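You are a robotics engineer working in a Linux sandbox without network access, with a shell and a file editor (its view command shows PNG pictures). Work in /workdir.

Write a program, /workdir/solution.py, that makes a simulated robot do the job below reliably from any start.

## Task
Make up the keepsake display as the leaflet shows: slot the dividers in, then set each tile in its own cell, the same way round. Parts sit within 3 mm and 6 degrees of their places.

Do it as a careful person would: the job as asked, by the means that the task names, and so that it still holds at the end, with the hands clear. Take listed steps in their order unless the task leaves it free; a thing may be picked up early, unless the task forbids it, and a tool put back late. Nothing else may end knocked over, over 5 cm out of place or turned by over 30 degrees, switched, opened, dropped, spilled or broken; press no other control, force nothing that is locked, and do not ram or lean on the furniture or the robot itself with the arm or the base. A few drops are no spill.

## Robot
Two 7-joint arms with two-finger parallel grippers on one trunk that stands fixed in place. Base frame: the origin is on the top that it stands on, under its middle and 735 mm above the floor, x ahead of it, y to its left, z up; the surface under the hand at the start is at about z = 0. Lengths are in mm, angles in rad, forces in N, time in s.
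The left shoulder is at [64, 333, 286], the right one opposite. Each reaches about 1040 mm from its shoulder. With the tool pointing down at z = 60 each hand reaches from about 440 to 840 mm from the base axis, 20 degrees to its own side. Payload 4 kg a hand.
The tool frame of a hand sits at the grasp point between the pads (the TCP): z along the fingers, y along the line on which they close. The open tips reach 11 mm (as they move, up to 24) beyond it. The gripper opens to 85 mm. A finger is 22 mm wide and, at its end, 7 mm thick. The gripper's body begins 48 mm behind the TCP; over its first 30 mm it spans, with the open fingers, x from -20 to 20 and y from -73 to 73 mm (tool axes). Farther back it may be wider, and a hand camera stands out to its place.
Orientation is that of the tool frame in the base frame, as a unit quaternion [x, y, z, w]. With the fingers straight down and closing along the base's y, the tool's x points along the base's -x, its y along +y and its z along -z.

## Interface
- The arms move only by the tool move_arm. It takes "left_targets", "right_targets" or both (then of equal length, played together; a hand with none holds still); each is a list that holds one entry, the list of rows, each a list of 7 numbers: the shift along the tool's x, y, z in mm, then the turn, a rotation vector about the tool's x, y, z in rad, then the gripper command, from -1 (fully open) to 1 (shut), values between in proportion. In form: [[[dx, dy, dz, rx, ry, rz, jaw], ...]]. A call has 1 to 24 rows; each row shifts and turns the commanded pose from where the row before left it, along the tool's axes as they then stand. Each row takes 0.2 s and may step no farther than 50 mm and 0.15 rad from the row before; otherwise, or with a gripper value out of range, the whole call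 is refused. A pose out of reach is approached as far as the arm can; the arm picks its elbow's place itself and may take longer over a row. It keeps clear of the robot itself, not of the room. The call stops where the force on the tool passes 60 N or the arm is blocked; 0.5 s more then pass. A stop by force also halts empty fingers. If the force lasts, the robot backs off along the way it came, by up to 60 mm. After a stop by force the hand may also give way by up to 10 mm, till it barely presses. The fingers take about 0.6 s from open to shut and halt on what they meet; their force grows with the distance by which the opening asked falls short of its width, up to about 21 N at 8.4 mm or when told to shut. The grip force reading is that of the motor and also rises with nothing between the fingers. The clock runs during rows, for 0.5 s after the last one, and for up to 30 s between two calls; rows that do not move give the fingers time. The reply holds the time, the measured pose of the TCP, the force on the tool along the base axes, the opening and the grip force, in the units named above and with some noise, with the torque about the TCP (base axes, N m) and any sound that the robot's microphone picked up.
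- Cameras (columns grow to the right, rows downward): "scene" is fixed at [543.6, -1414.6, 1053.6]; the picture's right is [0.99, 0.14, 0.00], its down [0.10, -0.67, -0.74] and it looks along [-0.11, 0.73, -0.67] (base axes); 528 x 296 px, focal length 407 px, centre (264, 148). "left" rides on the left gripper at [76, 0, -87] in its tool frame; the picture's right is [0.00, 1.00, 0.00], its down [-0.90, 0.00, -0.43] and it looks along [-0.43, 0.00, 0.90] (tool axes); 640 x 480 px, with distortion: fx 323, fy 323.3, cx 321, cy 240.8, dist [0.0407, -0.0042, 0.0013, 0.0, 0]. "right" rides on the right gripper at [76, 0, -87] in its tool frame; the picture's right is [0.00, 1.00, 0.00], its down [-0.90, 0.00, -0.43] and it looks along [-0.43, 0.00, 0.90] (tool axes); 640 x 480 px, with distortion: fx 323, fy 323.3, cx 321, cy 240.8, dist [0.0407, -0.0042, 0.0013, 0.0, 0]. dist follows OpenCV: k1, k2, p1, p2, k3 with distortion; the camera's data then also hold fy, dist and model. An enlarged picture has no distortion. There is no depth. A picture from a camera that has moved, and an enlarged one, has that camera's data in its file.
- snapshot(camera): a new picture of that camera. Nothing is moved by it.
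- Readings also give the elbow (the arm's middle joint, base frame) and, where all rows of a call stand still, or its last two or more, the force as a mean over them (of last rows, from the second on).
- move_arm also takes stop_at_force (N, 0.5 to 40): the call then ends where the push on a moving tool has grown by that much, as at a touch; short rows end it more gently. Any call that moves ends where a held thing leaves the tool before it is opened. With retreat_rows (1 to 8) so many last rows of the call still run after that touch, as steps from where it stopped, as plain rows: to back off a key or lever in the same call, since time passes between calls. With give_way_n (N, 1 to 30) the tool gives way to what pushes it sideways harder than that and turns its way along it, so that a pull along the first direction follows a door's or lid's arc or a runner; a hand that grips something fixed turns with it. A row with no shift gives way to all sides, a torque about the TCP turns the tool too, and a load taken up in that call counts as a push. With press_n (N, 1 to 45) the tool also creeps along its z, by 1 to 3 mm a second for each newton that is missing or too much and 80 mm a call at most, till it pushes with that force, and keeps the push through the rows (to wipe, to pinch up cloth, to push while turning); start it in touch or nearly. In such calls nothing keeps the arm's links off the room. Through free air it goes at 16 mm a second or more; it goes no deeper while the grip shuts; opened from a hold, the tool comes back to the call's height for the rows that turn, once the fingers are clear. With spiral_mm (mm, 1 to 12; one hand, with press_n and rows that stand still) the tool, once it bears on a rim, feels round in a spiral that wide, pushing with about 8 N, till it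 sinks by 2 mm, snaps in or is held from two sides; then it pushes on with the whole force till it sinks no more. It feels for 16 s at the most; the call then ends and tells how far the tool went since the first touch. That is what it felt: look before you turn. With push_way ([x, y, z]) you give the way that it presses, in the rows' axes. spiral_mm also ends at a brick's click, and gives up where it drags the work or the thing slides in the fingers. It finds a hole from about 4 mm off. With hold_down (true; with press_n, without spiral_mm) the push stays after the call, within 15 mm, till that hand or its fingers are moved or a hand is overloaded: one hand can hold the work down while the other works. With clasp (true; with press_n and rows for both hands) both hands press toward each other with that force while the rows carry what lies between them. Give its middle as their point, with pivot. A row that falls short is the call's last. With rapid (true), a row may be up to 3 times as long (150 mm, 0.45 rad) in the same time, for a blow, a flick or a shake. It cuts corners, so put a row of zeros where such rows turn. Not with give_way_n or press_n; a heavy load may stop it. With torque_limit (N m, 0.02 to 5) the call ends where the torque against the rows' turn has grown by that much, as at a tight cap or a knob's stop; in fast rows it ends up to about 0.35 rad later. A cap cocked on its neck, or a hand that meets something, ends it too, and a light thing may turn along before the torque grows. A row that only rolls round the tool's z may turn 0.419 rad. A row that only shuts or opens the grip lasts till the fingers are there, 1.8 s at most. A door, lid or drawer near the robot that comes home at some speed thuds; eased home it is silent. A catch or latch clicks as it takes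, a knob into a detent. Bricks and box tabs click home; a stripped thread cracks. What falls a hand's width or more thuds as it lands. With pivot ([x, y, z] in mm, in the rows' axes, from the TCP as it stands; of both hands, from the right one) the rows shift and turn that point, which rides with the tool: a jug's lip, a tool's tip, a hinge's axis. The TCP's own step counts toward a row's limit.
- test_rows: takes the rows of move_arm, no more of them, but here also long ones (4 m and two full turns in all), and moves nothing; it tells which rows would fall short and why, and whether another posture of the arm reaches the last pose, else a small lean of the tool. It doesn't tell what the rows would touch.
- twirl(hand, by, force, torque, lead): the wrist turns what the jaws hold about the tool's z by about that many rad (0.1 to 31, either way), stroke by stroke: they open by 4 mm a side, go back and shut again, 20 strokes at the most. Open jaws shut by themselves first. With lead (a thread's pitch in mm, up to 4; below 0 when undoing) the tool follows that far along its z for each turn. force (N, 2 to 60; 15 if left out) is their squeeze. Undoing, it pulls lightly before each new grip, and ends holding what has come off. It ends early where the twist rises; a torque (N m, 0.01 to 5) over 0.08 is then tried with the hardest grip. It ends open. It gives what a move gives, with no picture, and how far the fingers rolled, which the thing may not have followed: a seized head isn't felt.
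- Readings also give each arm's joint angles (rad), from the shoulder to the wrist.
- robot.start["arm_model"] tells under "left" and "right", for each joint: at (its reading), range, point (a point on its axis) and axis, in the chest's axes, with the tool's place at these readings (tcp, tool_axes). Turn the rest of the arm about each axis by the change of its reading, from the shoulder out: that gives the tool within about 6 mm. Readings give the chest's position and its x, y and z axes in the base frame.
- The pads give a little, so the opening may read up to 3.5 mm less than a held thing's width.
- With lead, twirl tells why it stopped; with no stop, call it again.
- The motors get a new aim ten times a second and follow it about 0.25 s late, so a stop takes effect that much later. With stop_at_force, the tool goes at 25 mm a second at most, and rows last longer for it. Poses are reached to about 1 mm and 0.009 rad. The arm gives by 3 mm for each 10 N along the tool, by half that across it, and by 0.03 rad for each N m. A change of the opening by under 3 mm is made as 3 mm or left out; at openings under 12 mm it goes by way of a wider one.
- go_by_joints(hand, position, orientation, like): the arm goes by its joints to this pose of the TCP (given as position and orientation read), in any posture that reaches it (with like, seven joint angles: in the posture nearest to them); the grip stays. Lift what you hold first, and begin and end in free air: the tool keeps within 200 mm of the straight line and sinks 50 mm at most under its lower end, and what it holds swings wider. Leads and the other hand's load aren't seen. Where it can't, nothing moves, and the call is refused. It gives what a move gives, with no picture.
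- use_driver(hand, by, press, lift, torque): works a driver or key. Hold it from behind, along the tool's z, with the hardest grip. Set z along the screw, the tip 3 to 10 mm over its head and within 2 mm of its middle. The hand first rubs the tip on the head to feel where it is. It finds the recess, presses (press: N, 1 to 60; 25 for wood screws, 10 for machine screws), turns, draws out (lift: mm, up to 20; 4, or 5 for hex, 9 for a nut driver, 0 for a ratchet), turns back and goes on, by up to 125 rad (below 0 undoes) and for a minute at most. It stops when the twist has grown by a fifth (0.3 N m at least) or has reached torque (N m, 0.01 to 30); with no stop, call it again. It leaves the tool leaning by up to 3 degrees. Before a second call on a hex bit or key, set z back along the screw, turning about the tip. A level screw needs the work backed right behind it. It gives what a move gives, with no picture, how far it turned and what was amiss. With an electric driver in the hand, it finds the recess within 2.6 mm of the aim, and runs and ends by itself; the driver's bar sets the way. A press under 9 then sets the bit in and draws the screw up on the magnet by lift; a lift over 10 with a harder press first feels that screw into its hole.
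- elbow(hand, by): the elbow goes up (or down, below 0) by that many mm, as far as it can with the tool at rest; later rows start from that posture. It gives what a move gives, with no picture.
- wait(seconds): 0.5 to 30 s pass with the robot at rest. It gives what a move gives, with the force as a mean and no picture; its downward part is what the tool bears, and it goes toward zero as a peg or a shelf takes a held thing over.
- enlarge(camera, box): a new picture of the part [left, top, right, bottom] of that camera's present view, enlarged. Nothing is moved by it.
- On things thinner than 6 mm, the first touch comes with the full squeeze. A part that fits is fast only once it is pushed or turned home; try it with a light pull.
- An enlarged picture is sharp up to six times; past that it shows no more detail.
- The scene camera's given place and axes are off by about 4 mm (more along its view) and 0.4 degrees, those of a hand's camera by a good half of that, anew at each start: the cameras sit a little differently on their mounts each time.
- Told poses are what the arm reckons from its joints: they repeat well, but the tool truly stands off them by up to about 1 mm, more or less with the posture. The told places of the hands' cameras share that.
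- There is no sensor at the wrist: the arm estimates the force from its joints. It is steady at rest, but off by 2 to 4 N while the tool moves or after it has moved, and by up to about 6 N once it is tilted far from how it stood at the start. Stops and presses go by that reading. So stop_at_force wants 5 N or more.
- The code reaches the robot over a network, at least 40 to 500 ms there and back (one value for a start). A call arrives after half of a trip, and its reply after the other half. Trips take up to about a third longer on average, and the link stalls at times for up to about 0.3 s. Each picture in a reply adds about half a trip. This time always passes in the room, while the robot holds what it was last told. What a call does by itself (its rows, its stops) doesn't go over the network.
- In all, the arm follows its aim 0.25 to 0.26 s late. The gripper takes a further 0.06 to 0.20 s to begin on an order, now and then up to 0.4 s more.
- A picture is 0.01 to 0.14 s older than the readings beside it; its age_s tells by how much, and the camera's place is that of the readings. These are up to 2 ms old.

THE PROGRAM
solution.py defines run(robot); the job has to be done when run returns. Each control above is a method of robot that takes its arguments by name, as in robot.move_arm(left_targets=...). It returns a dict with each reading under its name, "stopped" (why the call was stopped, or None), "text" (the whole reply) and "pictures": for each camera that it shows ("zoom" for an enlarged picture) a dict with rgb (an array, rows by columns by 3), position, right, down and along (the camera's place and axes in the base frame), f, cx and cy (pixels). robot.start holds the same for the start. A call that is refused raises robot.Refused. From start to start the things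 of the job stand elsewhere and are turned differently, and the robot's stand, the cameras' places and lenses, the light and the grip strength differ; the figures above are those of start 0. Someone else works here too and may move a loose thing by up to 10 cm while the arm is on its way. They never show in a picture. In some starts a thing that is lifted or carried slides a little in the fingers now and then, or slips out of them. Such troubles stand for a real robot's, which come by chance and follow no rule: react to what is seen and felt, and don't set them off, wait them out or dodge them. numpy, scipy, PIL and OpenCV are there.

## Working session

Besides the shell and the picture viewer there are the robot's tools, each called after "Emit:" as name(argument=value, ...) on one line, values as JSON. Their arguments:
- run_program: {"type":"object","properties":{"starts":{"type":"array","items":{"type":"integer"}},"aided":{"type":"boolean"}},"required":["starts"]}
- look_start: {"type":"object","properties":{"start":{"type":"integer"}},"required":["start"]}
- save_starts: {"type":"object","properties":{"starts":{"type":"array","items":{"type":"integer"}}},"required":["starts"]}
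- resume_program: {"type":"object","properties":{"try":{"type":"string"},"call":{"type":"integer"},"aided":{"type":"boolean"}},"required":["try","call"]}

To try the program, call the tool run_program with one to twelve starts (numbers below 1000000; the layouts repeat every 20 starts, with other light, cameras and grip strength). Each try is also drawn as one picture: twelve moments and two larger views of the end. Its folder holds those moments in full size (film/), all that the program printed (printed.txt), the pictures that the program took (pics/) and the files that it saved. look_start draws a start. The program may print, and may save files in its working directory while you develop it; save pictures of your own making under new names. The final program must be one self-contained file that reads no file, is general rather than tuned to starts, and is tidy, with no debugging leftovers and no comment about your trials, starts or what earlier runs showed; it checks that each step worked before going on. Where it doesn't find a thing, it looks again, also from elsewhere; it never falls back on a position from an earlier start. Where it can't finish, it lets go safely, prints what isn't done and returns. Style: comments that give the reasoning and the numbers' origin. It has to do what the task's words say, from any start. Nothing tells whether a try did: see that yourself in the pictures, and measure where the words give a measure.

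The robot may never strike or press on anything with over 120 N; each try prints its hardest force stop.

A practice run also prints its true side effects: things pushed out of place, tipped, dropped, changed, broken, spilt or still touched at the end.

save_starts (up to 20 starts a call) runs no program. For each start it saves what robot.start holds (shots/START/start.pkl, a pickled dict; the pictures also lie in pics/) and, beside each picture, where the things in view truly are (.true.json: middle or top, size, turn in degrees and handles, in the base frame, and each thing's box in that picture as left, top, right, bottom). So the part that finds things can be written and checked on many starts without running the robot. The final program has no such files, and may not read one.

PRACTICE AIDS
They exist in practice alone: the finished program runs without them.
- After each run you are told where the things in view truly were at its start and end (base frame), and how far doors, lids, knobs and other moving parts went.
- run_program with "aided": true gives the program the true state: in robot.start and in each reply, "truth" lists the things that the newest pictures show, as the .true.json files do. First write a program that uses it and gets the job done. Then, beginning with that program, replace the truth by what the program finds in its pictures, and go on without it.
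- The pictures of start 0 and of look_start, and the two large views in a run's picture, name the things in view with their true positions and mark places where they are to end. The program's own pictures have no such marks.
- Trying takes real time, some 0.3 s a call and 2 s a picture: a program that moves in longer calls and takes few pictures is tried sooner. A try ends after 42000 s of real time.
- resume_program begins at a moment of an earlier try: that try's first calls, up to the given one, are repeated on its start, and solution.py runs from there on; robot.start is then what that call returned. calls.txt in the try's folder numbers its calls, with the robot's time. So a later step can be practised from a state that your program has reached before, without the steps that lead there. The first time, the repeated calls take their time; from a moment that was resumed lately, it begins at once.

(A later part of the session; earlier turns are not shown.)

Emit:
run_program(starts=[23,25,26,28,29,32,33,34,35,36,37,38], aided=true)

```text
start 23: the program ran to its end; ended at 40 s after 19 calls; force stops 0; side effects: none; picture: runs/011_start23/film.png
truly, at the start (base frame, mm): long divider middle [110.0, -187.0, 21.0], turned -45.0 degrees; long divider middle [159.0, -138.0, 21.0], turned -45.0 degrees; short divider middle [209.0, -88.0, 21.0], turned -45.0 degrees; short divider middle [258.0, -39.0, 21.0], turned -45.0 degrees; cotton reel tile middle [254.0, -490.0, 19.0], turned 131.0 degrees; wooden house tile middle [643.0, -431.0, 26.0], turned -45.0 degrees; thimble tile middle [677.0, -525.0, 27.0], turned -88.0 degrees; wooden star tile middle [604.0, -356.0, 26.0], turned -140.0 degrees; holiday photo tile middle [478.0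, -566.0, 26.0], turned -64.0 degrees; wooden heart tile middle [619.0, -659.0, 26.0], turned 149.0 degrees; paper rose tile middle [763.0, -459.0, 26.0], turned -110.0 degrees; toy block tile middle [556.0, -459.0, 26.0], turned 117.0 degrees; party cork tile middle [487.0, -216.0, 29.0], turned 144.0 degrees; keepsake display leaflet middle [575.0, -111.0, 133.0], turned -45.0 degrees; keepsake frame middle [385.0, -301.0, 24.0], turned -45.0 degrees; project board middle [385.0, -301.0, 10.0], turned -45.0 degrees
truly, at the end (base frame, mm): long divider middle [110.0, -187.0, 21.0], turned -45.0 degrees; long divider middle [159.0, -138.0, 21.0], turned -45.0 degrees; short divider middle [209.0, -88.0, 21.0], turned -45.0 degrees; short divider middle [258.0, -39.0, 21.0], turned -45.0 degrees; cotton reel tile middle [254.0, -490.0, 19.0], turned 131.0 degrees; wooden house tile middle [643.0, -431.0, 26.0], turned -45.0 degrees; thimble tile middle [677.0, -525.0, 27.0], turned -88.0 degrees; wooden star tile middle [604.0, -356.0, 26.0], turned -140.0 degrees; holiday photo tile middle [478.0, -566.0, 26.0], turned -64.0 degrees; wooden heart tile middle [619.0, -659.0, 26.0], turned 149.0 degrees; paper rose tile middle [763.0, -459.0, 26.0], turned -110.0 degrees; toy block tile middle [556.0, -459.0, 26.0], turned 117.0 degrees; party cork tile middle [487.0, -216.0, 29.0], turned 144.0 degrees; keepsake frame middle [385.0, -301.0, 24.0], turned -45.0 degrees; project board middle [385.0, -301.0, 10.0], turned -45.0 degrees; keepsake display leaflet middle [575.0, -111.0, 133.0], turned -45.0 degrees

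start 25: the program ran to its end; ended at 36 s after 19 calls; force stops 0; side effects: none; picture: runs/011_start25/film.png
truly, at the start (base frame, mm): long divider middle [110.0, -187.0, 21.0], turned -45.0 degrees; long divider middle [159.0, -138.0, 21.0], turned -45.0 degrees; short divider middle [209.0, -88.0, 21.0], turned -45.0 degrees; short divider middle [258.0, -39.0, 21.0], turned -45.0 degrees; cotton reel tile middle [459.0, -599.0, 28.0], turned -135.0 degrees; wooden house tile middle [634.0, -607.0, 26.0], turned 54.0 degrees; thimble tile middle [691.0, -364.0, 24.0], turned 151.0 degrees; wooden star tile middle [573.0, -361.0, 26.0], turned -45.0 degrees; holiday photo tile middle [213.0, -465.0, 17.0], turned -122.0 degrees; wooden heart tile middle [439.0, -707.0, 17.0], turned -8.0 degrees; paper rose tile middle [801.0, -500.0, 22.0], turned 122.0 degrees; toy block tile middle [622.0, -496.0, 26.0], turned -126.0 degrees; party cork tile middle [509.0, -424.0, 29.0], turned -45.0 degrees; keepsake display leaflet middle [575.0, -111.0, 133.0], turned -45.0 degrees; keepsake frame middle [385.0, -301.0, 24.0], turned -45.0 degrees; project board middle [385.0, -301.0, 10.0], turned -45.0 degrees
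truly, at the end (base frame, mm): long divider middle [110.0, -187.0, 21.0], turned -45.0 degrees; long divider middle [159.0, -138.0, 21.0], turned -45.0 degrees; short divider middle [209.0, -88.0, 21.0], turned -45.0 degrees; short divider middle [258.0, -39.0, 21.0], turned -45.0 degrees; cotton reel tile middle [459.0, -599.0, 28.0], turned -135.0 degrees; wooden house tile middle [634.0, -607.0, 26.0], turned 54.0 degrees; thimble tile middle [691.0, -364.0, 24.0], turned 151.0 degrees; wooden star tile middle [573.0, -361.0, 26.0], turned -45.0 degrees; holiday photo tile middle [213.0, -465.0, 17.0], turned -122.0 degrees; wooden heart tile middle [439.0, -707.0, 17.0], turned -8.0 degrees; paper rose tile middle [801.0, -500.0, 22.0], turned 122.0 degrees; toy block tile middle [622.0, -496.0, 26.0], turned -126.0 degrees; party cork tile middle [509.0, -424.0, 29.0], turned -45.0 degrees; keepsake frame middle [385.0, -301.0, 24.0], turned -45.0 degrees; project board middle [385.0, -301.0, 10.0], turned -45.0 degrees; keepsake display leaflet middle [575.0, -111.0, 133.0], turned -45.0 degrees

start 26: the program ran to its end; ended at 37 s after 19 calls; force stops 0; side effects: none; picture: runs/011_start26/film.png
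truly, at the start (base frame, mm): long divider middle [110.0, -187.0, 21.0], turned -45.0 degrees; long divider middle [159.0, -138.0, 21.0], turned -45.0 degrees; short divider middle [209.0, -88.0, 21.0], turned -45.0 degrees; short divider middle [258.0, -39.0, 21.0], turned -45.0 degrees; cotton reel tile middle [309.0, -466.0, 26.0], turned 162.0 degrees; wooden house tile middle [719.0, -395.0, 24.0], turned -180.0 degrees; thimble tile middle [680.0, -578.0, 27.0], turned 5.0 degrees; wooden star tile middle [580.0, -344.0, 26.0], turned -13.0 degrees; holiday photo tile middle [426.0, -612.0, 22.0], turned -5.0 degrees; wooden heart tile middle [603.0, -693.0, 24.0], turned -139.0 degrees; paper rose tile middle [787.0, -452.0, 22.0], turned 117.0 degrees; toy block tile middle [605.0, -464.0, 26.0], turned -68.0 degrees; party cork tile middle [494.0, -424.0, 29.0], turned -79.0 degrees; keepsake display leaflet middle [575.0, -111.0, 133.0], turned -45.0 degrees; keepsake frame middle [385.0, -301.0, 24.0], turned -45.0 degrees; project board middle [385.0, -301.0, 10.0], turned -45.0 degrees
truly, at the end (base frame, mm): long divider middle [110.0, -187.0, 21.0], turned -45.0 degrees; long divider middle [159.0, -138.0, 21.0], turned -45.0 degrees; short divider middle [209.0, -88.0, 21.0], turned -45.0 degrees; short divider middle [258.0, -39.0, 21.0], turned -45.0 degrees; cotton reel tile middle [309.0, -466.0, 26.0], turned 162.0 degrees; wooden house tile middle [719.0, -395.0, 24.0], turned -180.0 degrees; thimble tile middle [680.0, -578.0, 27.0], turned 5.0 degrees; wooden star tile middle [580.0, -344.0, 26.0], turned -13.0 degrees; holiday photo tile middle [426.0, -612.0, 22.0], turned -5.0 degrees; wooden heart tile middle [603.0, -693.0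, 24.0], turned -139.0 degrees; paper rose tile middle [787.0, -452.0, 22.0], turned 117.0 degrees; toy block tile middle [605.0, -464.0, 26.0], turned -68.0 degrees; party cork tile middle [494.0, -424.0, 29.0], turned -79.0 degrees; keepsake frame middle [385.0, -301.0, 24.0], turned -45.0 degrees; project board middle [385.0, -301.0, 10.0], turned -45.0 degrees; keepsake display leaflet middle [575.0, -111.0, 133.0], turned -45.0 degrees

start 28: the program ran to its end; ended at 35 s after 19 calls; force stops 0; side effects: none; picture: runs/011_start28/film.png
truly, at the start (base frame, mm): long divider middle [110.0, -187.0, 21.0], turned -45.0 degrees; long divider middle [159.0, -138.0, 21.0], turned -45.0 degrees; short divider middle [209.0, -88.0, 21.0], turned -45.0 degrees; short divider middle [258.0, -39.0, 21.0], turned -45.0 degrees; cotton reel tile middle [491.0, -522.0, 28.0], turned 70.0 degrees; wooden house tile middle [747.0, -542.0, 25.0], turned -25.0 degrees; thimble tile middle [706.0, -418.0, 27.0], turned -40.0 degrees; wooden star tile middle [573.0, -361.0, 26.0], turned -45.0 degrees; holiday photo tile middle [494.0, -646.0, 25.0], turned 161.0 degrees; wooden heart tile middle [596.0, -702.0, 24.0], turned -166.0 degrees; paper rose tile middle [785.0, -458.0, 23.0], turned -103.0 degrees; toy block tile middle [610.0, -472.0, 26.0], turned -144.0 degrees; party cork tile middle [509.0, -424.0, 29.0], turned -45.0 degrees; keepsake display leaflet middle [575.0, -111.0, 133.0], turned -45.0 degrees; keepsake frame middle [385.0, -301.0, 24.0], turned -45.0 degrees; project board middle [385.0, -301.0, 10.0], turned -45.0 degrees
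truly, at the end (base frame, mm): long divider middle [110.0, -187.0, 21.0], turned -45.0 degrees; long divider middle [159.0, -138.0, 21.0], turned -45.0 degrees; short divider middle [209.0, -88.0, 21.0], turned -45.0 degrees; short divider middle [258.0, -39.0, 21.0], turned -45.0 degrees; cotton reel tile middle [491.0, -522.0, 28.0], turned 70.0 degrees; wooden house tile middle [747.0, -542.0, 25.0], turned -25.0 degrees; thimble tile middle [706.0, -418.0, 27.0], turned -40.0 degrees; wooden star tile middle [573.0, -361.0, 26.0], turned -45.0 degrees; holiday photo tile middle [494.0, -646.0, 25.0], turned 161.0 degrees; wooden heart tile middle [596.0, -702.0, 24.0], turned -166.0 degrees; paper rose tile middle [785.0, -458.0, 23.0], turned -103.0 degrees; toy block tile middle [610.0, -472.0, 26.0], turned -144.0 degrees; party cork tile middle [509.0, -424.0, 29.0], turned -45.0 degrees; keepsake frame middle [385.0, -301.0, 24.0], turned -45.0 degrees; project board middle [385.0, -301.0, 10.0], turned -45.0 degrees; keepsake display leaflet middle [575.0, -111.0, 133.0], turned -45.0 degrees

start 29: the program ran to its end; ended at 35 s after 19 calls; force stops 0; side effects: none; picture: runs/011_start29/film.png
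truly, at the start (base frame, mm): long divider middle [110.0, -187.0, 21.0], turned -45.0 degrees; long divider middle [159.0, -138.0, 21.0], turned -45.0 degrees; short divider middle [209.0, -88.0, 21.0], turned -45.0 degrees; short divider middle [258.0, -39.0, 21.0], turned -45.0 degrees; cotton reel tile middle [355.0, -527.0, 24.0], turned 49.0 degrees; wooden house tile middle [643.0, -431.0, 26.0], turned -45.0 degrees; thimble tile middle [665.0, -600.0, 27.0], turned -60.0 degrees; wooden star tile middle [550.0, -341.0, 26.0], turned -55.0 degrees; holiday photo tile middle [593.0, -677.0, 26.0], turned 71.0 degrees; wooden heart tile middle [320.0, -427.0, 26.0], turned 67.0 degrees; paper rose tile middle [762.0, -457.0, 26.0], turned 115.0 degrees; toy block tile middle [580.0, -495.0, 26.0], turned -45.0 degrees; party cork tile middle [511.0, -446.0, 29.0], turned -35.0 degrees; keepsake display leaflet middle [575.0, -111.0, 133.0], turned -45.0 degrees; keepsake frame middle [385.0, -301.0, 24.0], turned -45.0 degrees; project board middle [385.0, -301.0, 10.0], turned -45.0 degrees
truly, at the end (base frame, mm): long divider middle [110.0, -187.0, 21.0], turned -45.0 degrees; long divider middle [159.0, -138.0, 21.0], turned -45.0 degrees; short divider middle [209.0, -88.0, 21.0], turned -45.0 degrees; short divider middle [258.0, -39.0, 21.0], turned -45.0 degrees; cotton reel tile middle [355.0, -527.0, 24.0], turned 49.0 degrees; wooden house tile middle [643.0, -431.0, 26.0], turned -45.0 degrees; thimble tile middle [665.0, -600.0, 27.0], turned -60.0 degrees; wooden star tile middle [550.0, -341.0, 26.0], turned -55.0 degrees; holiday photo tile middle [593.0, -677.0, 26.0], turned 71.0 degrees; wooden heart tile middle [320.0, -427.0,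 26.0], turned 67.0 degrees; paper rose tile middle [762.0, -457.0, 26.0], turned 115.0 degrees; toy block tile middle [580.0, -495.0, 26.0], turned -45.0 degrees; party cork tile middle [511.0, -446.0, 29.0], turned -35.0 degrees; keepsake frame middle [385.0, -301.0, 24.0], turned -45.0 degrees; project board middle [385.0, -301.0, 10.0], turned -45.0 degrees; keepsake display leaflet middle [575.0, -111.0, 133.0], turned -45.0 degrees

start 32: the program ran to its end; ended at 39 s after 19 calls; force stops 0; side effects: none; picture: runs/011_start32/film.png
truly, at the start (base frame, mm): long divider middle [110.0, -187.0, 21.0], turned -45.0 degrees; long divider middle [159.0, -138.0, 21.0], turned -45.0 degrees; short divider middle [209.0, -88.0, 21.0], turned -45.0 degrees; short divider middle [258.0, -39.0, 21.0], turned -45.0 degrees; cotton reel tile middle [353.0, -701.0, 19.0], turned -177.0 degrees; wooden house tile middle [746.0, -438.0, 26.0], turned 151.0 degrees; thimble tile middle [666.0, -542.0, 27.0], turned -138.0 degrees; wooden star tile middle [573.0, -361.0, 26.0], turned -45.0 degrees; holiday photo tile middle [316.0, -464.0, 25.0], turned -36.0 degrees; wooden heart tile middle [511.0, -588.0, 26.0], turned -175.0 degrees; paper rose tile middle [651.0, -407.0, 26.0], turned 97.0 degrees; toy block tile middle [598.0, -486.0, 26.0], turned 65.0 degrees; party cork tile middle [532.0, -420.0, 29.0], turned -28.0 degrees; keepsake display leaflet middle [575.0, -111.0, 133.0], turned -45.0 degrees; keepsake frame middle [385.0, -301.0, 24.0], turned -45.0 degrees; project board middle [385.0, -301.0, 10.0], turned -45.0 degrees
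truly, at the end (base frame, mm): long divider middle [110.0, -187.0, 21.0], turned -45.0 degrees; long divider middle [159.0, -138.0, 21.0], turned -45.0 degrees; short divider middle [209.0, -88.0, 21.0], turned -45.0 degrees; short divider middle [258.0, -39.0, 21.0], turned -45.0 degrees; cotton reel tile middle [353.0, -701.0, 19.0], turned -177.0 degrees; wooden house tile middle [746.0, -438.0, 26.0], turned 151.0 degrees; thimble tile middle [666.0, -542.0, 27.0], turned -138.0 degrees; wooden star tile middle [573.0, -361.0, 26.0], turned -45.0 degrees; holiday photo tile middle [316.0, -464.0, 25.0], turned -36.0 degrees; wooden heart tile middle [511.0, -588.0, 26.0], turned -175.0 degrees; paper rose tile middle [651.0, -407.0, 26.0], turned 97.0 degrees; toy block tile middle [598.0, -486.0, 26.0], turned 65.0 degrees; party cork tile middle [532.0, -420.0, 29.0], turned -28.0 degrees; keepsake frame middle [385.0, -301.0, 24.0], turned -45.0 degrees; project board middle [385.0, -301.0, 10.0], turned -45.0 degrees; keepsake display leaflet middle [575.0, -111.0, 133.0], turned -45.0 degrees

start 33: the program ran to its end; ended at 37 s after 19 calls; force stops 0; side effects: none; picture: runs/011_start33/film.png
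truly, at the start (base frame, mm): long divider middle [110.0, -187.0, 21.0], turned -45.0 degrees; long divider middle [159.0, -138.0, 21.0], turned -45.0 degrees; short divider middle [209.0, -88.0, 21.0], turned -45.0 degrees; short divider middle [258.0, -39.0, 21.0], turned -45.0 degrees; cotton reel tile middle [357.0, -569.0, 19.0], turned 163.0 degrees; wooden house tile middle [586.0, -491.0, 26.0], turned 21.0 degrees; thimble tile middle [634.0, -601.0, 27.0], turned 158.0 degrees; wooden star tile middle [460.0, -467.0, 26.0], turned 136.0 degrees; holiday photo tile middle [484.0, -566.0, 26.0], turned -45.0 degrees; wooden heart tile middle [561.0, -663.0, 26.0], turned -31.0 degrees; paper rose tile middle [684.0, -508.0, 26.0], turned 92.0 degrees; toy block tile middle [701.0, -371.0, 24.0], turned 93.0 degrees; party cork tile middle [542.0, -356.0, 29.0], turned 55.0 degrees; keepsake display leaflet middle [575.0, -111.0, 133.0], turned -45.0 degrees; keepsake frame middle [385.0, -301.0, 24.0], turned -45.0 degrees; project board middle [385.0, -301.0, 10.0], turned -45.0 degrees
truly, at the end (base frame, mm): long divider middle [110.0, -187.0, 21.0], turned -45.0 degrees; long divider middle [159.0, -138.0, 21.0], turned -45.0 degrees; short divider middle [209.0, -88.0, 21.0], turned -45.0 degrees; short divider middle [258.0, -39.0, 21.0], turned -45.0 degrees; cotton reel tile middle [357.0, -569.0, 19.0], turned 163.0 degrees; wooden house tile middle [586.0, -491.0, 26.0], turned 21.0 degrees; thimble tile middle [634.0, -601.0, 27.0], turned 158.0 degrees; wooden star tile middle [460.0, -467.0, 26.0], turned 136.0 degrees; holiday photo tile middle [484.0, -566.0, 26.0], turned -45.0 degrees; wooden heart tile middle [561.0, -663.0,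 26.0], turned -31.0 degrees; paper rose tile middle [684.0, -508.0, 26.0], turned 92.0 degrees; toy block tile middle [701.0, -371.0, 24.0], turned 93.0 degrees; party cork tile middle [542.0, -356.0, 29.0], turned 55.0 degrees; keepsake frame middle [385.0, -301.0, 24.0], turned -45.0 degrees; project board middle [385.0, -301.0, 10.0], turned -45.0 degrees; keepsake display leaflet middle [575.0, -111.0, 133.0], turned -45.0 degrees

start 34: the program ran to its end; ended at 35 s after 19 calls; force stops 0; side effects: none; picture: runs/011_start34/film.png
truly, at the start (base frame, mm): long divider middle [110.0, -187.0, 21.0], turned -45.0 degrees; long divider middle [159.0, -138.0, 21.0], turned -45.0 degrees; short divider middle [209.0, -88.0, 21.0], turned -45.0 degrees; short divider middle [258.0, -39.0, 21.0], turned -45.0 degrees; cotton reel tile middle [378.0, -622.0, 19.0], turned -131.0 degrees; wooden house tile middle [682.0, -404.0, 26.0], turned 57.0 degrees; thimble tile middle [685.0, -618.0, 24.0], turned -29.0 degrees; wooden star tile middle [527.0, -409.0, 26.0], turned 63.0 degrees; holiday photo tile middle [290.0, -437.0, 26.0], turned -7.0 degrees; wooden heart tile middle [515.0, -680.0, 23.0], turned -112.0 degrees; paper rose tile middle [599.0, -583.0, 26.0], turned -149.0 degrees; toy block tile middle [810.0, -481.0, 23.0], turned -168.0 degrees; party cork tile middle [486.0, -500.0, 29.0], turned -85.0 degrees; keepsake display leaflet middle [575.0, -111.0, 133.0], turned -45.0 degrees; keepsake frame middle [385.0, -301.0, 24.0], turned -45.0 degrees; project board middle [385.0, -301.0, 10.0], turned -45.0 degrees
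truly, at the end (base frame, mm): long divider middle [110.0, -187.0, 21.0], turned -45.0 degrees; long divider middle [159.0, -138.0, 21.0], turned -45.0 degrees; short divider middle [209.0, -88.0, 21.0], turned -45.0 degrees; short divider middle [258.0, -39.0, 21.0], turned -45.0 degrees; cotton reel tile middle [378.0, -622.0, 19.0], turned -131.0 degrees; wooden house tile middle [682.0, -404.0, 26.0], turned 57.0 degrees; thimble tile middle [685.0, -618.0, 24.0], turned -29.0 degrees; wooden star tile middle [527.0, -409.0, 26.0], turned 63.0 degrees; holiday photo tile middle [290.0, -437.0, 26.0], turned -7.0 degrees; wooden heart tile middle [515.0, -680.0, 23.0], turned -112.0 degrees; paper rose tile middle [599.0, -583.0, 26.0], turned -149.0 degrees; toy block tile middle [810.0, -481.0, 23.0], turned -168.0 degrees; party cork tile middle [486.0, -500.0, 29.0], turned -85.0 degrees; keepsake frame middle [385.0, -301.0, 24.0], turned -45.0 degrees; project board middle [385.0, -301.0, 10.0], turned -45.0 degrees; keepsake display leaflet middle [575.0, -111.0, 133.0], turned -45.0 degrees

start 35: the program ran to its end; ended at 40 s after 19 calls; force stops 0; side effects: none; picture: runs/011_start35/film.png
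truly, at the start (base frame, mm): long divider middle [110.0, -187.0, 21.0], turned -45.0 degrees; long divider middle [159.0, -138.0, 21.0], turned -45.0 degrees; short divider middle [209.0, -88.0, 21.0], turned -45.0 degrees; short divider middle [258.0, -39.0, 21.0], turned -45.0 degrees; cotton reel tile middle [431.0, -586.0, 26.0], turned 61.0 degrees; wooden house tile middle [701.0, -392.0, 26.0], turned -78.0 degrees; thimble tile middle [610.0, -590.0, 27.0], turned 137.0 degrees; wooden star tile middle [595.0, -345.0, 26.0], turned -18.0 degrees; holiday photo tile middle [539.0, -540.0, 26.0], turned 89.0 degrees; paper rose tile middle [791.0, -515.0, 22.0], turned -22.0 degrees; toy block tile middle [613.0, -462.0, 26.0], turned 83.0 degrees; party cork tile middle [507.0, -402.0, 29.0], turned 105.0 degrees; keepsake display leaflet middle [575.0, -111.0, 133.0], turned -45.0 degrees; keepsake frame middle [385.0, -301.0, 24.0], turned -45.0 degrees; project board middle [385.0, -301.0, 10.0], turned -45.0 degrees
truly, at the end (base frame, mm): long divider middle [110.0, -187.0, 21.0], turned -45.0 degrees; long divider middle [159.0, -138.0, 21.0], turned -45.0 degrees; short divider middle [209.0, -88.0, 21.0], turned -45.0 degrees; short divider middle [258.0, -39.0, 21.0], turned -45.0 degrees; cotton reel tile middle [431.0, -586.0, 26.0], turned 61.0 degrees; wooden house tile middle [701.0, -392.0, 26.0], turned -78.0 degrees; thimble tile middle [610.0, -590.0, 27.0], turned 137.0 degrees; wooden star tile middle [595.0, -345.0, 26.0], turned -18.0 degrees; holiday photo tile middle [539.0, -540.0, 26.0], turned 89.0 degrees; wooden heart tile middle [225.0, -450.0, 17.0], turned -8.0 degrees; paper rose tile middle [791.0, -515.0, 22.0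], turned -22.0 degrees; toy block tile middle [613.0, -462.0, 26.0], turned 83.0 degrees; party cork tile middle [507.0, -402.0, 29.0], turned 105.0 degrees; keepsake frame middle [385.0, -301.0, 24.0], turned -45.0 degrees; project board middle [385.0, -301.0, 10.0], turned -45.0 degrees; keepsake display leaflet middle [575.0, -111.0, 133.0], turned -45.0 degrees

start 36: the program ran to its end; ended at 39 s after 19 calls; force stops 0; side effects: none; picture: runs/011_start36/film.png
truly, at the start (base frame, mm): long divider middle [110.0, -187.0, 21.0], turned -45.0 degrees; long divider middle [159.0, -138.0, 21.0], turned -45.0 degrees; short divider middle [209.0, -88.0, 21.0], turned -45.0 degrees; short divider middle [258.0, -39.0, 21.0], turned -45.0 degrees; cotton reel tile middle [465.0, -561.0, 28.0], turned -23.0 degrees; wooden house tile middle [687.0, -406.0, 26.0], turned 57.0 degrees; thimble tile middle [694.0, -619.0, 23.0], turned 143.0 degrees; wooden star tile middle [609.0, -374.0, 26.0], turned 70.0 degrees; holiday photo tile middle [298.0, -464.0, 23.0], turned -142.0 degrees; wooden heart tile middle [535.0, -701.0, 23.0], turned 118.0 degrees; paper rose tile middle [754.0, -537.0, 24.0], turned 59.0 degrees; toy block tile middle [569.0, -483.0, 26.0], turned 67.0 degrees; party cork tile middle [509.0, -407.0, 29.0], turned -134.0 degrees; keepsake frame middle [385.0, -301.0, 24.0], turned -45.0 degrees; project board middle [385.0, -301.0, 10.0], turned -45.0 degrees; keepsake display leaflet middle [578.0, -110.0, 133.0], turned -45.0 degrees
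truly, at the end (base frame, mm): long divider middle [110.0, -187.0, 21.0], turned -45.0 degrees; long divider middle [159.0, -138.0, 21.0], turned -45.0 degrees; short divider middle [209.0, -88.0, 21.0], turned -45.0 degrees; short divider middle [258.0, -39.0, 21.0], turned -45.0 degrees; cotton reel tile middle [465.0, -561.0, 28.0], turned -23.0 degrees; wooden house tile middle [687.0, -406.0, 26.0], turned 57.0 degrees; thimble tile middle [694.0, -619.0, 23.0], turned 143.0 degrees; wooden star tile middle [609.0, -374.0, 26.0], turned 70.0 degrees; holiday photo tile middle [298.0, -464.0, 23.0], turned -142.0 degrees; wooden heart tile middle [535.0, -701.0, 23.0], turned 118.0 degrees; paper rose tile middle [754.0, -537.0, 24.0], turned 59.0 degrees; toy block tile middle [569.0, -483.0, 26.0], turned 67.0 degrees; party cork tile middle [509.0, -407.0, 29.0], turned -134.0 degrees; keepsake frame middle [385.0, -301.0, 24.0], turned -45.0 degrees; project board middle [385.0, -301.0, 10.0], turned -45.0 degrees; keepsake display leaflet middle [578.0, -110.0, 133.0], turned -45.0 degrees

start 37: the program ran to its end; ended at 37 s after 19 calls; force stops 0; side effects: none; picture: runs/011_start37/film.png
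truly, at the start (base frame, mm): long divider middle [110.0, -187.0, 21.0], turned -45.0 degrees; short divider middle [209.0, -88.0, 21.0], turned -45.0 degrees; short divider middle [258.0, -39.0, 21.0], turned -45.0 degrees; cotton reel tile middle [247.0, -471.0, 19.0], turned -27.0 degrees; wooden house tile middle [725.0, -506.0, 26.0], turned -129.0 degrees; thimble tile middle [622.0, -458.0, 27.0], turned 22.0 degrees; wooden star tile middle [605.0, -365.0, 26.0], turned -137.0 degrees; holiday photo tile middle [604.0, -641.0, 26.0], turned 63.0 degrees; wooden heart tile middle [478.0, -655.0, 22.0], turned 32.0 degrees; paper rose tile middle [700.0, -376.0, 23.0], turned 119.0 degrees; toy block tile middle [788.0, -452.0, 22.0], turned -39.0 degrees; party cork tile middle [520.0, -383.0, 29.0], turned 79.0 degrees; keepsake display leaflet middle [575.0, -111.0, 133.0], turned -45.0 degrees; keepsake frame middle [385.0, -301.0, 24.0], turned -45.0 degrees; project board middle [385.0, -301.0, 10.0], turned -45.0 degrees
truly, at the end (base frame, mm): long divider middle [110.0, -187.0, 21.0], turned -45.0 degrees; long divider middle [159.0, -138.0, 21.0], turned -45.0 degrees; short divider middle [209.0, -88.0, 21.0], turned -45.0 degrees; short divider middle [258.0, -39.0, 21.0], turned -45.0 degrees; cotton reel tile middle [247.0, -471.0, 19.0], turned -27.0 degrees; wooden house tile middle [725.0, -506.0, 26.0], turned -129.0 degrees; thimble tile middle [622.0, -458.0, 27.0], turned 22.0 degrees; wooden star tile middle [605.0, -365.0, 26.0], turned -137.0 degrees; holiday photo tile middle [604.0, -641.0, 26.0], turned 63.0 degrees; wooden heart tile middle [478.0, -655.0, 22.0], turned 32.0 degrees; paper rose tile middle [700.0, -376.0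, 23.0], turned 119.0 degrees; toy block tile middle [788.0, -452.0, 22.0], turned -39.0 degrees; party cork tile middle [520.0, -383.0, 29.0], turned 79.0 degrees; keepsake frame middle [385.0, -301.0, 24.0], turned -45.0 degrees; project board middle [385.0, -301.0, 10.0], turned -45.0 degrees; keepsake display leaflet middle [575.0, -111.0, 133.0], turned -45.0 degrees

start 38: the program ran to its end; ended at 39 s after 19 calls; force stops 0; side effects: none; picture: runs/011_start38/film.png
truly, at the start (base frame, mm): long divider middle [110.0, -187.0, 21.0], turned -45.0 degrees; long divider middle [159.0, -138.0, 21.0], turned -45.0 degrees; short divider middle [209.0, -88.0, 21.0], turned -45.0 degrees; short divider middle [258.0, -39.0, 21.0], turned -45.0 degrees; cotton reel tile middle [466.0, -618.0, 27.0], turned -164.0 degrees; wooden house tile middle [610.0, -414.0, 26.0], turned 40.0 degrees; thimble tile middle [666.0, -460.0, 27.0], turned -88.0 degrees; wooden star tile middle [573.0, -361.0, 26.0], turned -45.0 degrees; holiday photo tile middle [315.0, -490.0, 23.0], turned 69.0 degrees; wooden heart tile middle [614.0, -658.0, 26.0], turned -94.0 degrees; paper rose tile middle [792.0, -457.0, 22.0], turned -14.0 degrees; toy block tile middle [538.0, -524.0, 26.0], turned -135.0 degrees; party cork tile middle [474.0, -419.0, 29.0], turned -155.0 degrees; keepsake display leaflet middle [575.0, -111.0, 133.0], turned -45.0 degrees; keepsake frame middle [385.0, -301.0, 24.0], turned -45.0 degrees; project board middle [385.0, -301.0, 10.0], turned -45.0 degrees
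truly, at the end (base frame, mm): long divider middle [110.0, -187.0, 21.0], turned -45.0 degrees; long divider middle [159.0, -138.0, 21.0], turned -45.0 degrees; short divider middle [209.0, -88.0, 21.0], turned -45.0 degrees; short divider middle [258.0, -39.0, 21.0], turned -45.0 degrees; cotton reel tile middle [466.0, -618.0, 27.0], turned -164.0 degrees; wooden house tile middle [610.0, -414.0, 26.0], turned 40.0 degrees; thimble tile middle [666.0, -460.0, 27.0], turned -88.0 degrees; wooden star tile middle [573.0, -361.0, 26.0], turned -45.0 degrees; holiday photo tile middle [315.0, -490.0, 23.0], turned 69.0 degrees; wooden heart tile middle [614.0, -658.0, 26.0], turned -94.0 degrees; paper rose tile middle [792.0, -457.0, 22.0], turned -14.0 degrees; toy block tile middle [538.0, -524.0, 26.0], turned -135.0 degrees; party cork tile middle [474.0, -419.0, 29.0], turned -155.0 degrees; keepsake frame middle [385.0, -301.0, 24.0], turned -45.0 degrees; project board middle [385.0, -301.0, 10.0], turned -45.0 degrees; keepsake display leaflet middle [575.0, -111.0, 133.0], turned -45.0 degrees
```

```bash
cd /workdir && cat build.sh && wc -l src/*.py && cat src/a_head.py src/b_kin.py src/c_arm.py
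```

```text
#!/bin/bash
# build.sh [dev]: concatenates the sources into solution.py
cd /workdir
if [ "$1" = dev ]; then cat src/*.py > solution.py; else cat src/[a-y]_*.py > solution.py; fi
python3 -m py_compile solution.py && wc -l solution.py
   72 src/a_head.py
   70 src/b_kin.py
  179 src/c_arm.py
  274 src/d_vis.py
  157 src/e_kit.py
   83 src/g_plan.py
  317 src/h_job.py
   85 src/z_debug.py
 1237 total
"""Make up the keepsake display."""
import numpy as np
import cv2
from scipy.spatial.transform import Rotation

UP = np.array([0.0, 0.0, 1.0])


# ---------------------------------------------------------------- poses (4 x 4 matrices, mm and rad)

def pose(place=(0, 0, 0), turn=(0, 0, 0)):
    """A pose from a place and a rotation vector or matrix."""
    T = np.eye(4)
    turn = np.asarray(turn, float)
    T[:3, :3] = turn if turn.ndim == 2 else cv2.Rodrigues(turn)[0]
    T[:3, 3] = place
    return T


def inv(T):
    return pose(-T[:3, :3].T @ T[:3, 3], T[:3, :3].T)


def apply(T, points):
    return np.asarray(points, float) @ T[:3, :3].T + T[:3, 3]


def rotvec(T):
    return Rotation.from_matrix(T[:3, :3]).as_rotvec()


def yaw_of(T):
    return np.arctan2(T[1, 0] - T[0, 1], T[0, 0] + T[1, 1])


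def tilt_of(T):
    return np.arccos(np.clip(abs(T[2, 2]), 0, 1))


def flat(x, y, z, yaw):
    return pose((x, y, z), (0, 0, yaw))


def shifted(T, shift):
    return pose(shift) @ T


def at_height(T, z):
    return shifted(T, (0, 0, z - T[2, 3]))


def wrap(angle):
    return (angle + np.pi) % (2 * np.pi) - np.pi


def unit(v):
    v = np.asarray(v, float)
    return v / np.linalg.norm(v, axis=-1, keepdims=True)


def gap(A, B):
    """Distance and angle between two poses."""
    return np.linalg.norm(A[:3, 3] - B[:3, 3]), np.linalg.norm(rotvec(inv(A) @ B))


FINGERS_DOWN = pose(turn=np.diag([-1.0, 1.0, -1.0]))


def downward(x, y, z, yaw, lean=0.0):
    """Tool pose with the fingers down; the camera then looks towards the heading `yaw`."""
    return flat(x, y, z, yaw) @ FINGERS_DOWN @ pose(turn=(0, lean, 0))


# ---------------------------------------------------------------- the arm's kinematics

class Chain:
    """The joint model that the robot gives. It is good to 6 mm, so it only serves to plan."""

    def __init__(self, start, side):
        model = start['arm_model'][side]
        chest = pose(start['chest position'], np.array(start['chest axes'], float).T)
        self.at = np.array(model['at'])
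        self.limits = np.array(model['range'])
        self.points = apply(chest, model['point'])
        self.axes = unit(np.array(model['axis']) @ chest[:3, :3].T)
        self.tool = chest @ pose(model['tcp'], Rotation.from_matrix(np.array(model['tool_axes']).T).as_matrix())
        self.shoulder = np.array([*self.points[0, :2], self.points[1, 2]])

    def forward(self, joints):
        """Tool pose and its Jacobian."""
        R, t = np.eye(3), np.zeros(3)
        axes, points = np.empty((7, 3)), np.empty((7, 3))
        for i, change in enumerate(joints - self.at):
            axes[i], points[i] = R @ self.axes[i], R @ self.points[i] + t
            R = R @ cv2.Rodrigues(self.axes[i] * change)[0]
            t = points[i] - R @ self.points[i]
        T = pose(t, R) @ self.tool
        return T, np.vstack([np.cross(axes, T[:3, 3] - points).T, axes.T])

    def elbow(self, joints):
        lift, heading = joints[1], joints[0] * np.sign(self.axes[0, 2])
        return self.shoulder + UPPER_ARM * np.array([np.sin(lift) * np.cos(heading), np.sin(lift) * np.sin(heading),
                                                     np.cos(lift)])

    def solve(self, T):
        """Joint angles with the elbow up (third joint at 0), or None if the pose is out of reach."""
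        wrist = T[:3, 3] - WRIST_TO_TCP * T[:3, 2] - self.shoulder
        reach = np.linalg.norm(wrist)
        if not 200 < reach < UPPER_ARM + FOREARM - 2:
            return None
        bend = np.arccos((reach ** 2 - UPPER_ARM ** 2 - FOREARM ** 2) / (2 * UPPER_ARM * FOREARM))
        lift = np.arccos(wrist[2] / reach) - np.arctan2(FOREARM * np.sin(bend), UPPER_ARM + FOREARM * np.cos(bend))
        q = np.array([np.arctan2(wrist[1], wrist[0]) * np.sign(self.axes[0, 2]), lift, 0, bend,
                      0, max(np.pi - lift - bend, 0.3), 0])
        S, J = self.forward(q)
        q[6] = wrap(yaw_of(T @ inv(S))) * np.sign(J[5, 6])
        free = [0, 1, 3, 4, 5, 6]
        for _ in range(20):
            S, J = self.forward(q)
            miss = np.r_[T[:3, 3] - S[:3, 3], cv2.Rodrigues(T[:3, :3] @ S[:3, :3].T)[0].ravel()]
            if np.abs(miss[:3]).max() < 1 and np.abs(miss[3:]).max() < 0.005:
                return wrap(q)
            step = np.linalg.lstsq(J[:, free], miss, rcond=None)[0]
            q[free] += step * min(1, 0.5 / np.abs(step).max())
        return None

    def strain(self, T):
        """0 for an easy pose, growing as a joint nears a stop or a singular posture; inf out of reach."""
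        q = self.solve(T)
        if q is None:
            return np.inf
        # For each danger: the room that is left, and the room from which on it is of no concern.
        room = np.array([(self.limits[3, 1] - q[3] - 0.02, 0.15), (q[3] - 0.25, 0.45),
                         (self.limits[6, 1] - abs(q[6]) - 0.15, 0.5), (q[5] - 0.15, 0.3),
                         (self.limits[5, 1] - q[5] - 0.1, 0.3), (1.3 - abs(q[4]), 0.8)])
        if room[:, 0].min() < 0:
            return np.inf
        return float((np.clip(1 - room[:, 0] / room[:, 1], 0, 1) ** 2).sum())


# Link lengths: the distances between the joints' points in robot.start["arm_model"].
UPPER_ARM, FOREARM, WRIST_TO_TCP = 420.8, 314.3, 309.5


# ---------------------------------------------------------------- moving a hand

OPEN = 85.0


class Trouble(Exception):
    """A step went wrong in a way that its caller has to mend."""


class Hand:
    """One arm: keeps its commanded and measured pose and turns target poses into rows."""

    def __init__(self, robot, side):
        self.robot, self.side = robot, side
        self.chain = Chain(robot.start, side)
        self.jaw = -1.0
        self.read(robot.start)
        self.aim = self.now.copy()
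        self.lens = robot.start['pictures'][side]
        self.camera = inv(self.now) @ told_camera(self.lens)    # as told, in the tool's frame
        self.mount = np.eye(4)                                  # its true seat, in its told frame

    def read(self, reply):
        get = lambda name: reply[f'{self.side}_{name}']
        self.now = pose(get('position'), Rotation.from_quat(get('orientation')).as_matrix())
        self.joints = np.array(get('joint angles'), float)
        self.force = np.array(get('contact_force'), float)
        self.opening = float(get('opening'))
        self.grip_force = float(get('grip_force'))
        self.stopped = reply['stopped']
        self.text = reply['text']

    def spin_to(self, start, goal):
        """The turn about the vertical from start to goal, the way round that the last joint allows."""
        spin = wrap(yaw_of(goal @ inv(start)))
        a, b = self.chain.solve(start), self.chain.solve(goal)
        if a is None or b is None:
            return spin
        sense = np.sign(self.chain.forward(a)[1][5, 6])
        roll = a[6] if start is not self.aim else self.joints[6] + wrap(a[6] - self.joints[6])
        by_joint = sense * (b[6] - roll) + np.sign(self.chain.axes[0, 2]) * (b[0] - a[0])
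        return by_joint + wrap(spin - by_joint)

    def path(self, goals, step):
        """Poses from the present aim through the goals, each within a row's limits of the one before.

        The tool goes round the shoulder, and its lean changes apart from its spin, so that
        the wrist stays in reach on the way if it is in reach at both ends.
        """
        poses, start = [], self.aim
        for goal in goals:
            first, last = self.polar(start), self.polar(goal)
            change = last - first
            change[1], change[3] = wrap(change[1]), wrap(change[3])
            if abs(change[3]) > 0.1:
                change[3] += 2 * np.pi * round((self.spin_to(start, goal) - change[3]) / (2 * np.pi))
            length = np.linalg.norm([change[0], change[1] * max(first[0], last[0]), change[2]])
            turn = np.hypot(change[3], np.linalg.norm(change[4:]))
            count = int(np.ceil(max(length / step, turn / 0.14, 1e-6)))
            for part in np.arange(1, count + 1) / count:
                radius, bearing, z, yaw, *lean = first + part * change
                x, y = self.chain.shoulder[:2] + radius * np.array([np.cos(bearing), np.sin(bearing)])
                poses.append(pose((x, y, z), (*lean, 0)) @ downward(0, 0, 0, yaw))
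            start = goal
        return poses

    def polar(self, T):
        """A pose as radius, bearing and height round the shoulder, spin, and lean about the base's x and y."""
        x, y = T[:2, 3] - self.chain.shoulder[:2]
        axis = np.cross(-UP, T[:3, 2])
        lean = axis / np.sinc(np.arccos(np.clip(-T[2, 2], -1, 1)) / np.pi)
        yaw = yaw_of(pose(turn=-lean) @ T @ FINGERS_DOWN)
        return np.array([np.hypot(x, y), np.arctan2(y, x), T[2, 3], yaw, lean[0], lean[1]])

    def send(self, rows, **options):
        self.read(self.robot.move_arm(**{f'{self.side}_targets': [rows]}, **options))

    def move(self, *goals, step=45.0, opening=None, **options):
        """Go through the goals. True if the hand got there unhindered."""
        if opening is not None:
            self.jaw = float(np.clip(1 - opening / 42.5, -1, 1))
        poses = self.path(goals, step)
        for first in range(0, len(poses), 24):
            starts = [self.aim, *poses[first:first + 24]]
            changes = [inv(a) @ b for a, b in zip(starts, starts[1:])]
            rows = np.array([[*change[:3, 3], *rotvec(change), self.jaw] for change in changes])
            self.aim = starts[-1]
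            self.send(rows.tolist(), **options)
            if self.stopped:
                # The commanded pose then lies on the rows' line, as far along as the tool got.
                line = [T @ pose(part * row[:3], part * row[3:6]) for T, row in zip(starts, rows)
                        for part in np.linspace(0, 1, 16)]
                self.aim = min(line, key=lambda T: np.dot(gap(T, self.now), (1, 100)))
            far, turned = gap(self.aim, self.now)
            if far > 6 or turned > 0.05:
                self.aim = self.now.copy()
                return False
            if self.stopped:
                return False
        return True

    def can_reach(self, T, opening):
        """Close to its own base the arm may be in its own way; only the robot can tell."""
        return True

    def set_jaws(self, *openings):
        """Drive the jaws to these openings in turn."""
        commands = [float(np.clip(1 - opening / 42.5, -1, 1)) for opening in openings]
        self.jaw = commands[-1]
        self.send([[0, 0, 0, 0, 0, 0, command] for command in commands + [self.jaw]])

    def grasp(self, width):
        """Close on something of about this width. True if it is there.

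        The squeeze is 2.5 N for each mm asked under the width. A keepsake may crack or give at the
        full 21 N, so the jaws step up to it and stop at 10 N. Thin things get the full squeeze anyway.
        """
        if width < 6:
            self.set_jaws(0)
        else:
            self.set_jaws(width + 2.2, width - 0.9, width - 4)
        return self.holding() and abs(self.opening - width) < 3

    def holding(self):
        return self.opening > 42.5 * (1 - self.jaw) + 1.6

    def solids(self):
        return [solid.placed(self.now, 1.2) for solid in finger_solids(self.opening)]

    def body(self, joints=None):
        """Balls that stand for the whole arm, as it is now or with these joint angles."""
        joints = self.joints if joints is None else joints
        T, hand = self.chain.forward(joints)[0], hand_balls(OPEN)
        ends = [self.chain.shoulder, self.chain.elbow(joints), T[:3, 3] - WRIST_TO_TCP * T[:3, 2]]
        links = np.vstack([np.linspace(a, b, 7) for a, b in zip(ends, ends[1:])])
        return np.vstack([np.c_[apply(T, hand[:, :3]), hand[:, 3]], np.c_[links, [60] * len(links)]])

    def picture(self, points=None, margin=15.0):
        """A view from this hand's camera: the whole of it, or enlarged round the given points."""
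        if points is None:
            shot = self.robot.snapshot(camera=self.side)['pictures'][self.side]
        else:
            local = apply(inv(self.now @ self.camera @ self.mount), points)
            depth = np.maximum(local[:, 2:], 20)
            pixels = local[:, :2] / depth * self.lens['f'] + (self.lens['cx'], self.lens['cy'])
            size = np.array(self.lens['rgb'].shape[1::-1])
            pad = margin * self.lens['f'] / depth
            low, high = np.clip((pixels - pad).min(0), 0, size), np.clip((pixels + pad).max(0), 0, size)
            half = size / 2 * np.clip(((high - low) / size).max(), 1 / 5, 1)
            middle = np.clip((low + high) / 2, half, size - half)
            box = [int(round(v)) for v in (*(middle - half), *(middle + half))]
            shot = self.robot.enlarge(camera=self.side, box=box)['pictures']['zoom']
        view = View(shot, self.mount)
        # The camera's axes are told more finely than the tool's quaternion, so they refine the reading.
        self.now = pose(self.now[:3, 3], (view.told @ inv(self.camera))[:3, :3])
        view.blockers = self.solids()
        return view

    def swing(self, T):
        """Go by the joints, which also brings the elbow back up. Only for high in free air."""
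        joints = self.chain.solve(T)
        if joints is None:
            return False
        try:
            self.read(self.robot.go_by_joints(
                hand=self.side, position=T[:3, 3].tolist(), like=joints.tolist(),
                orientation=Rotation.from_matrix(T[:3, :3]).as_quat().tolist()))
        except self.robot.Refused:
            return False
        arrived = gap(T, self.now)[0] < 4 and not self.stopped
        self.aim = T.copy() if arrived else self.now.copy()
        return arrived


def told_camera(picture):
    axes = np.array([picture['right'], picture['down'], picture['along']], float).T
    return pose(picture['position'], Rotation.from_matrix(axes).as_matrix())
```

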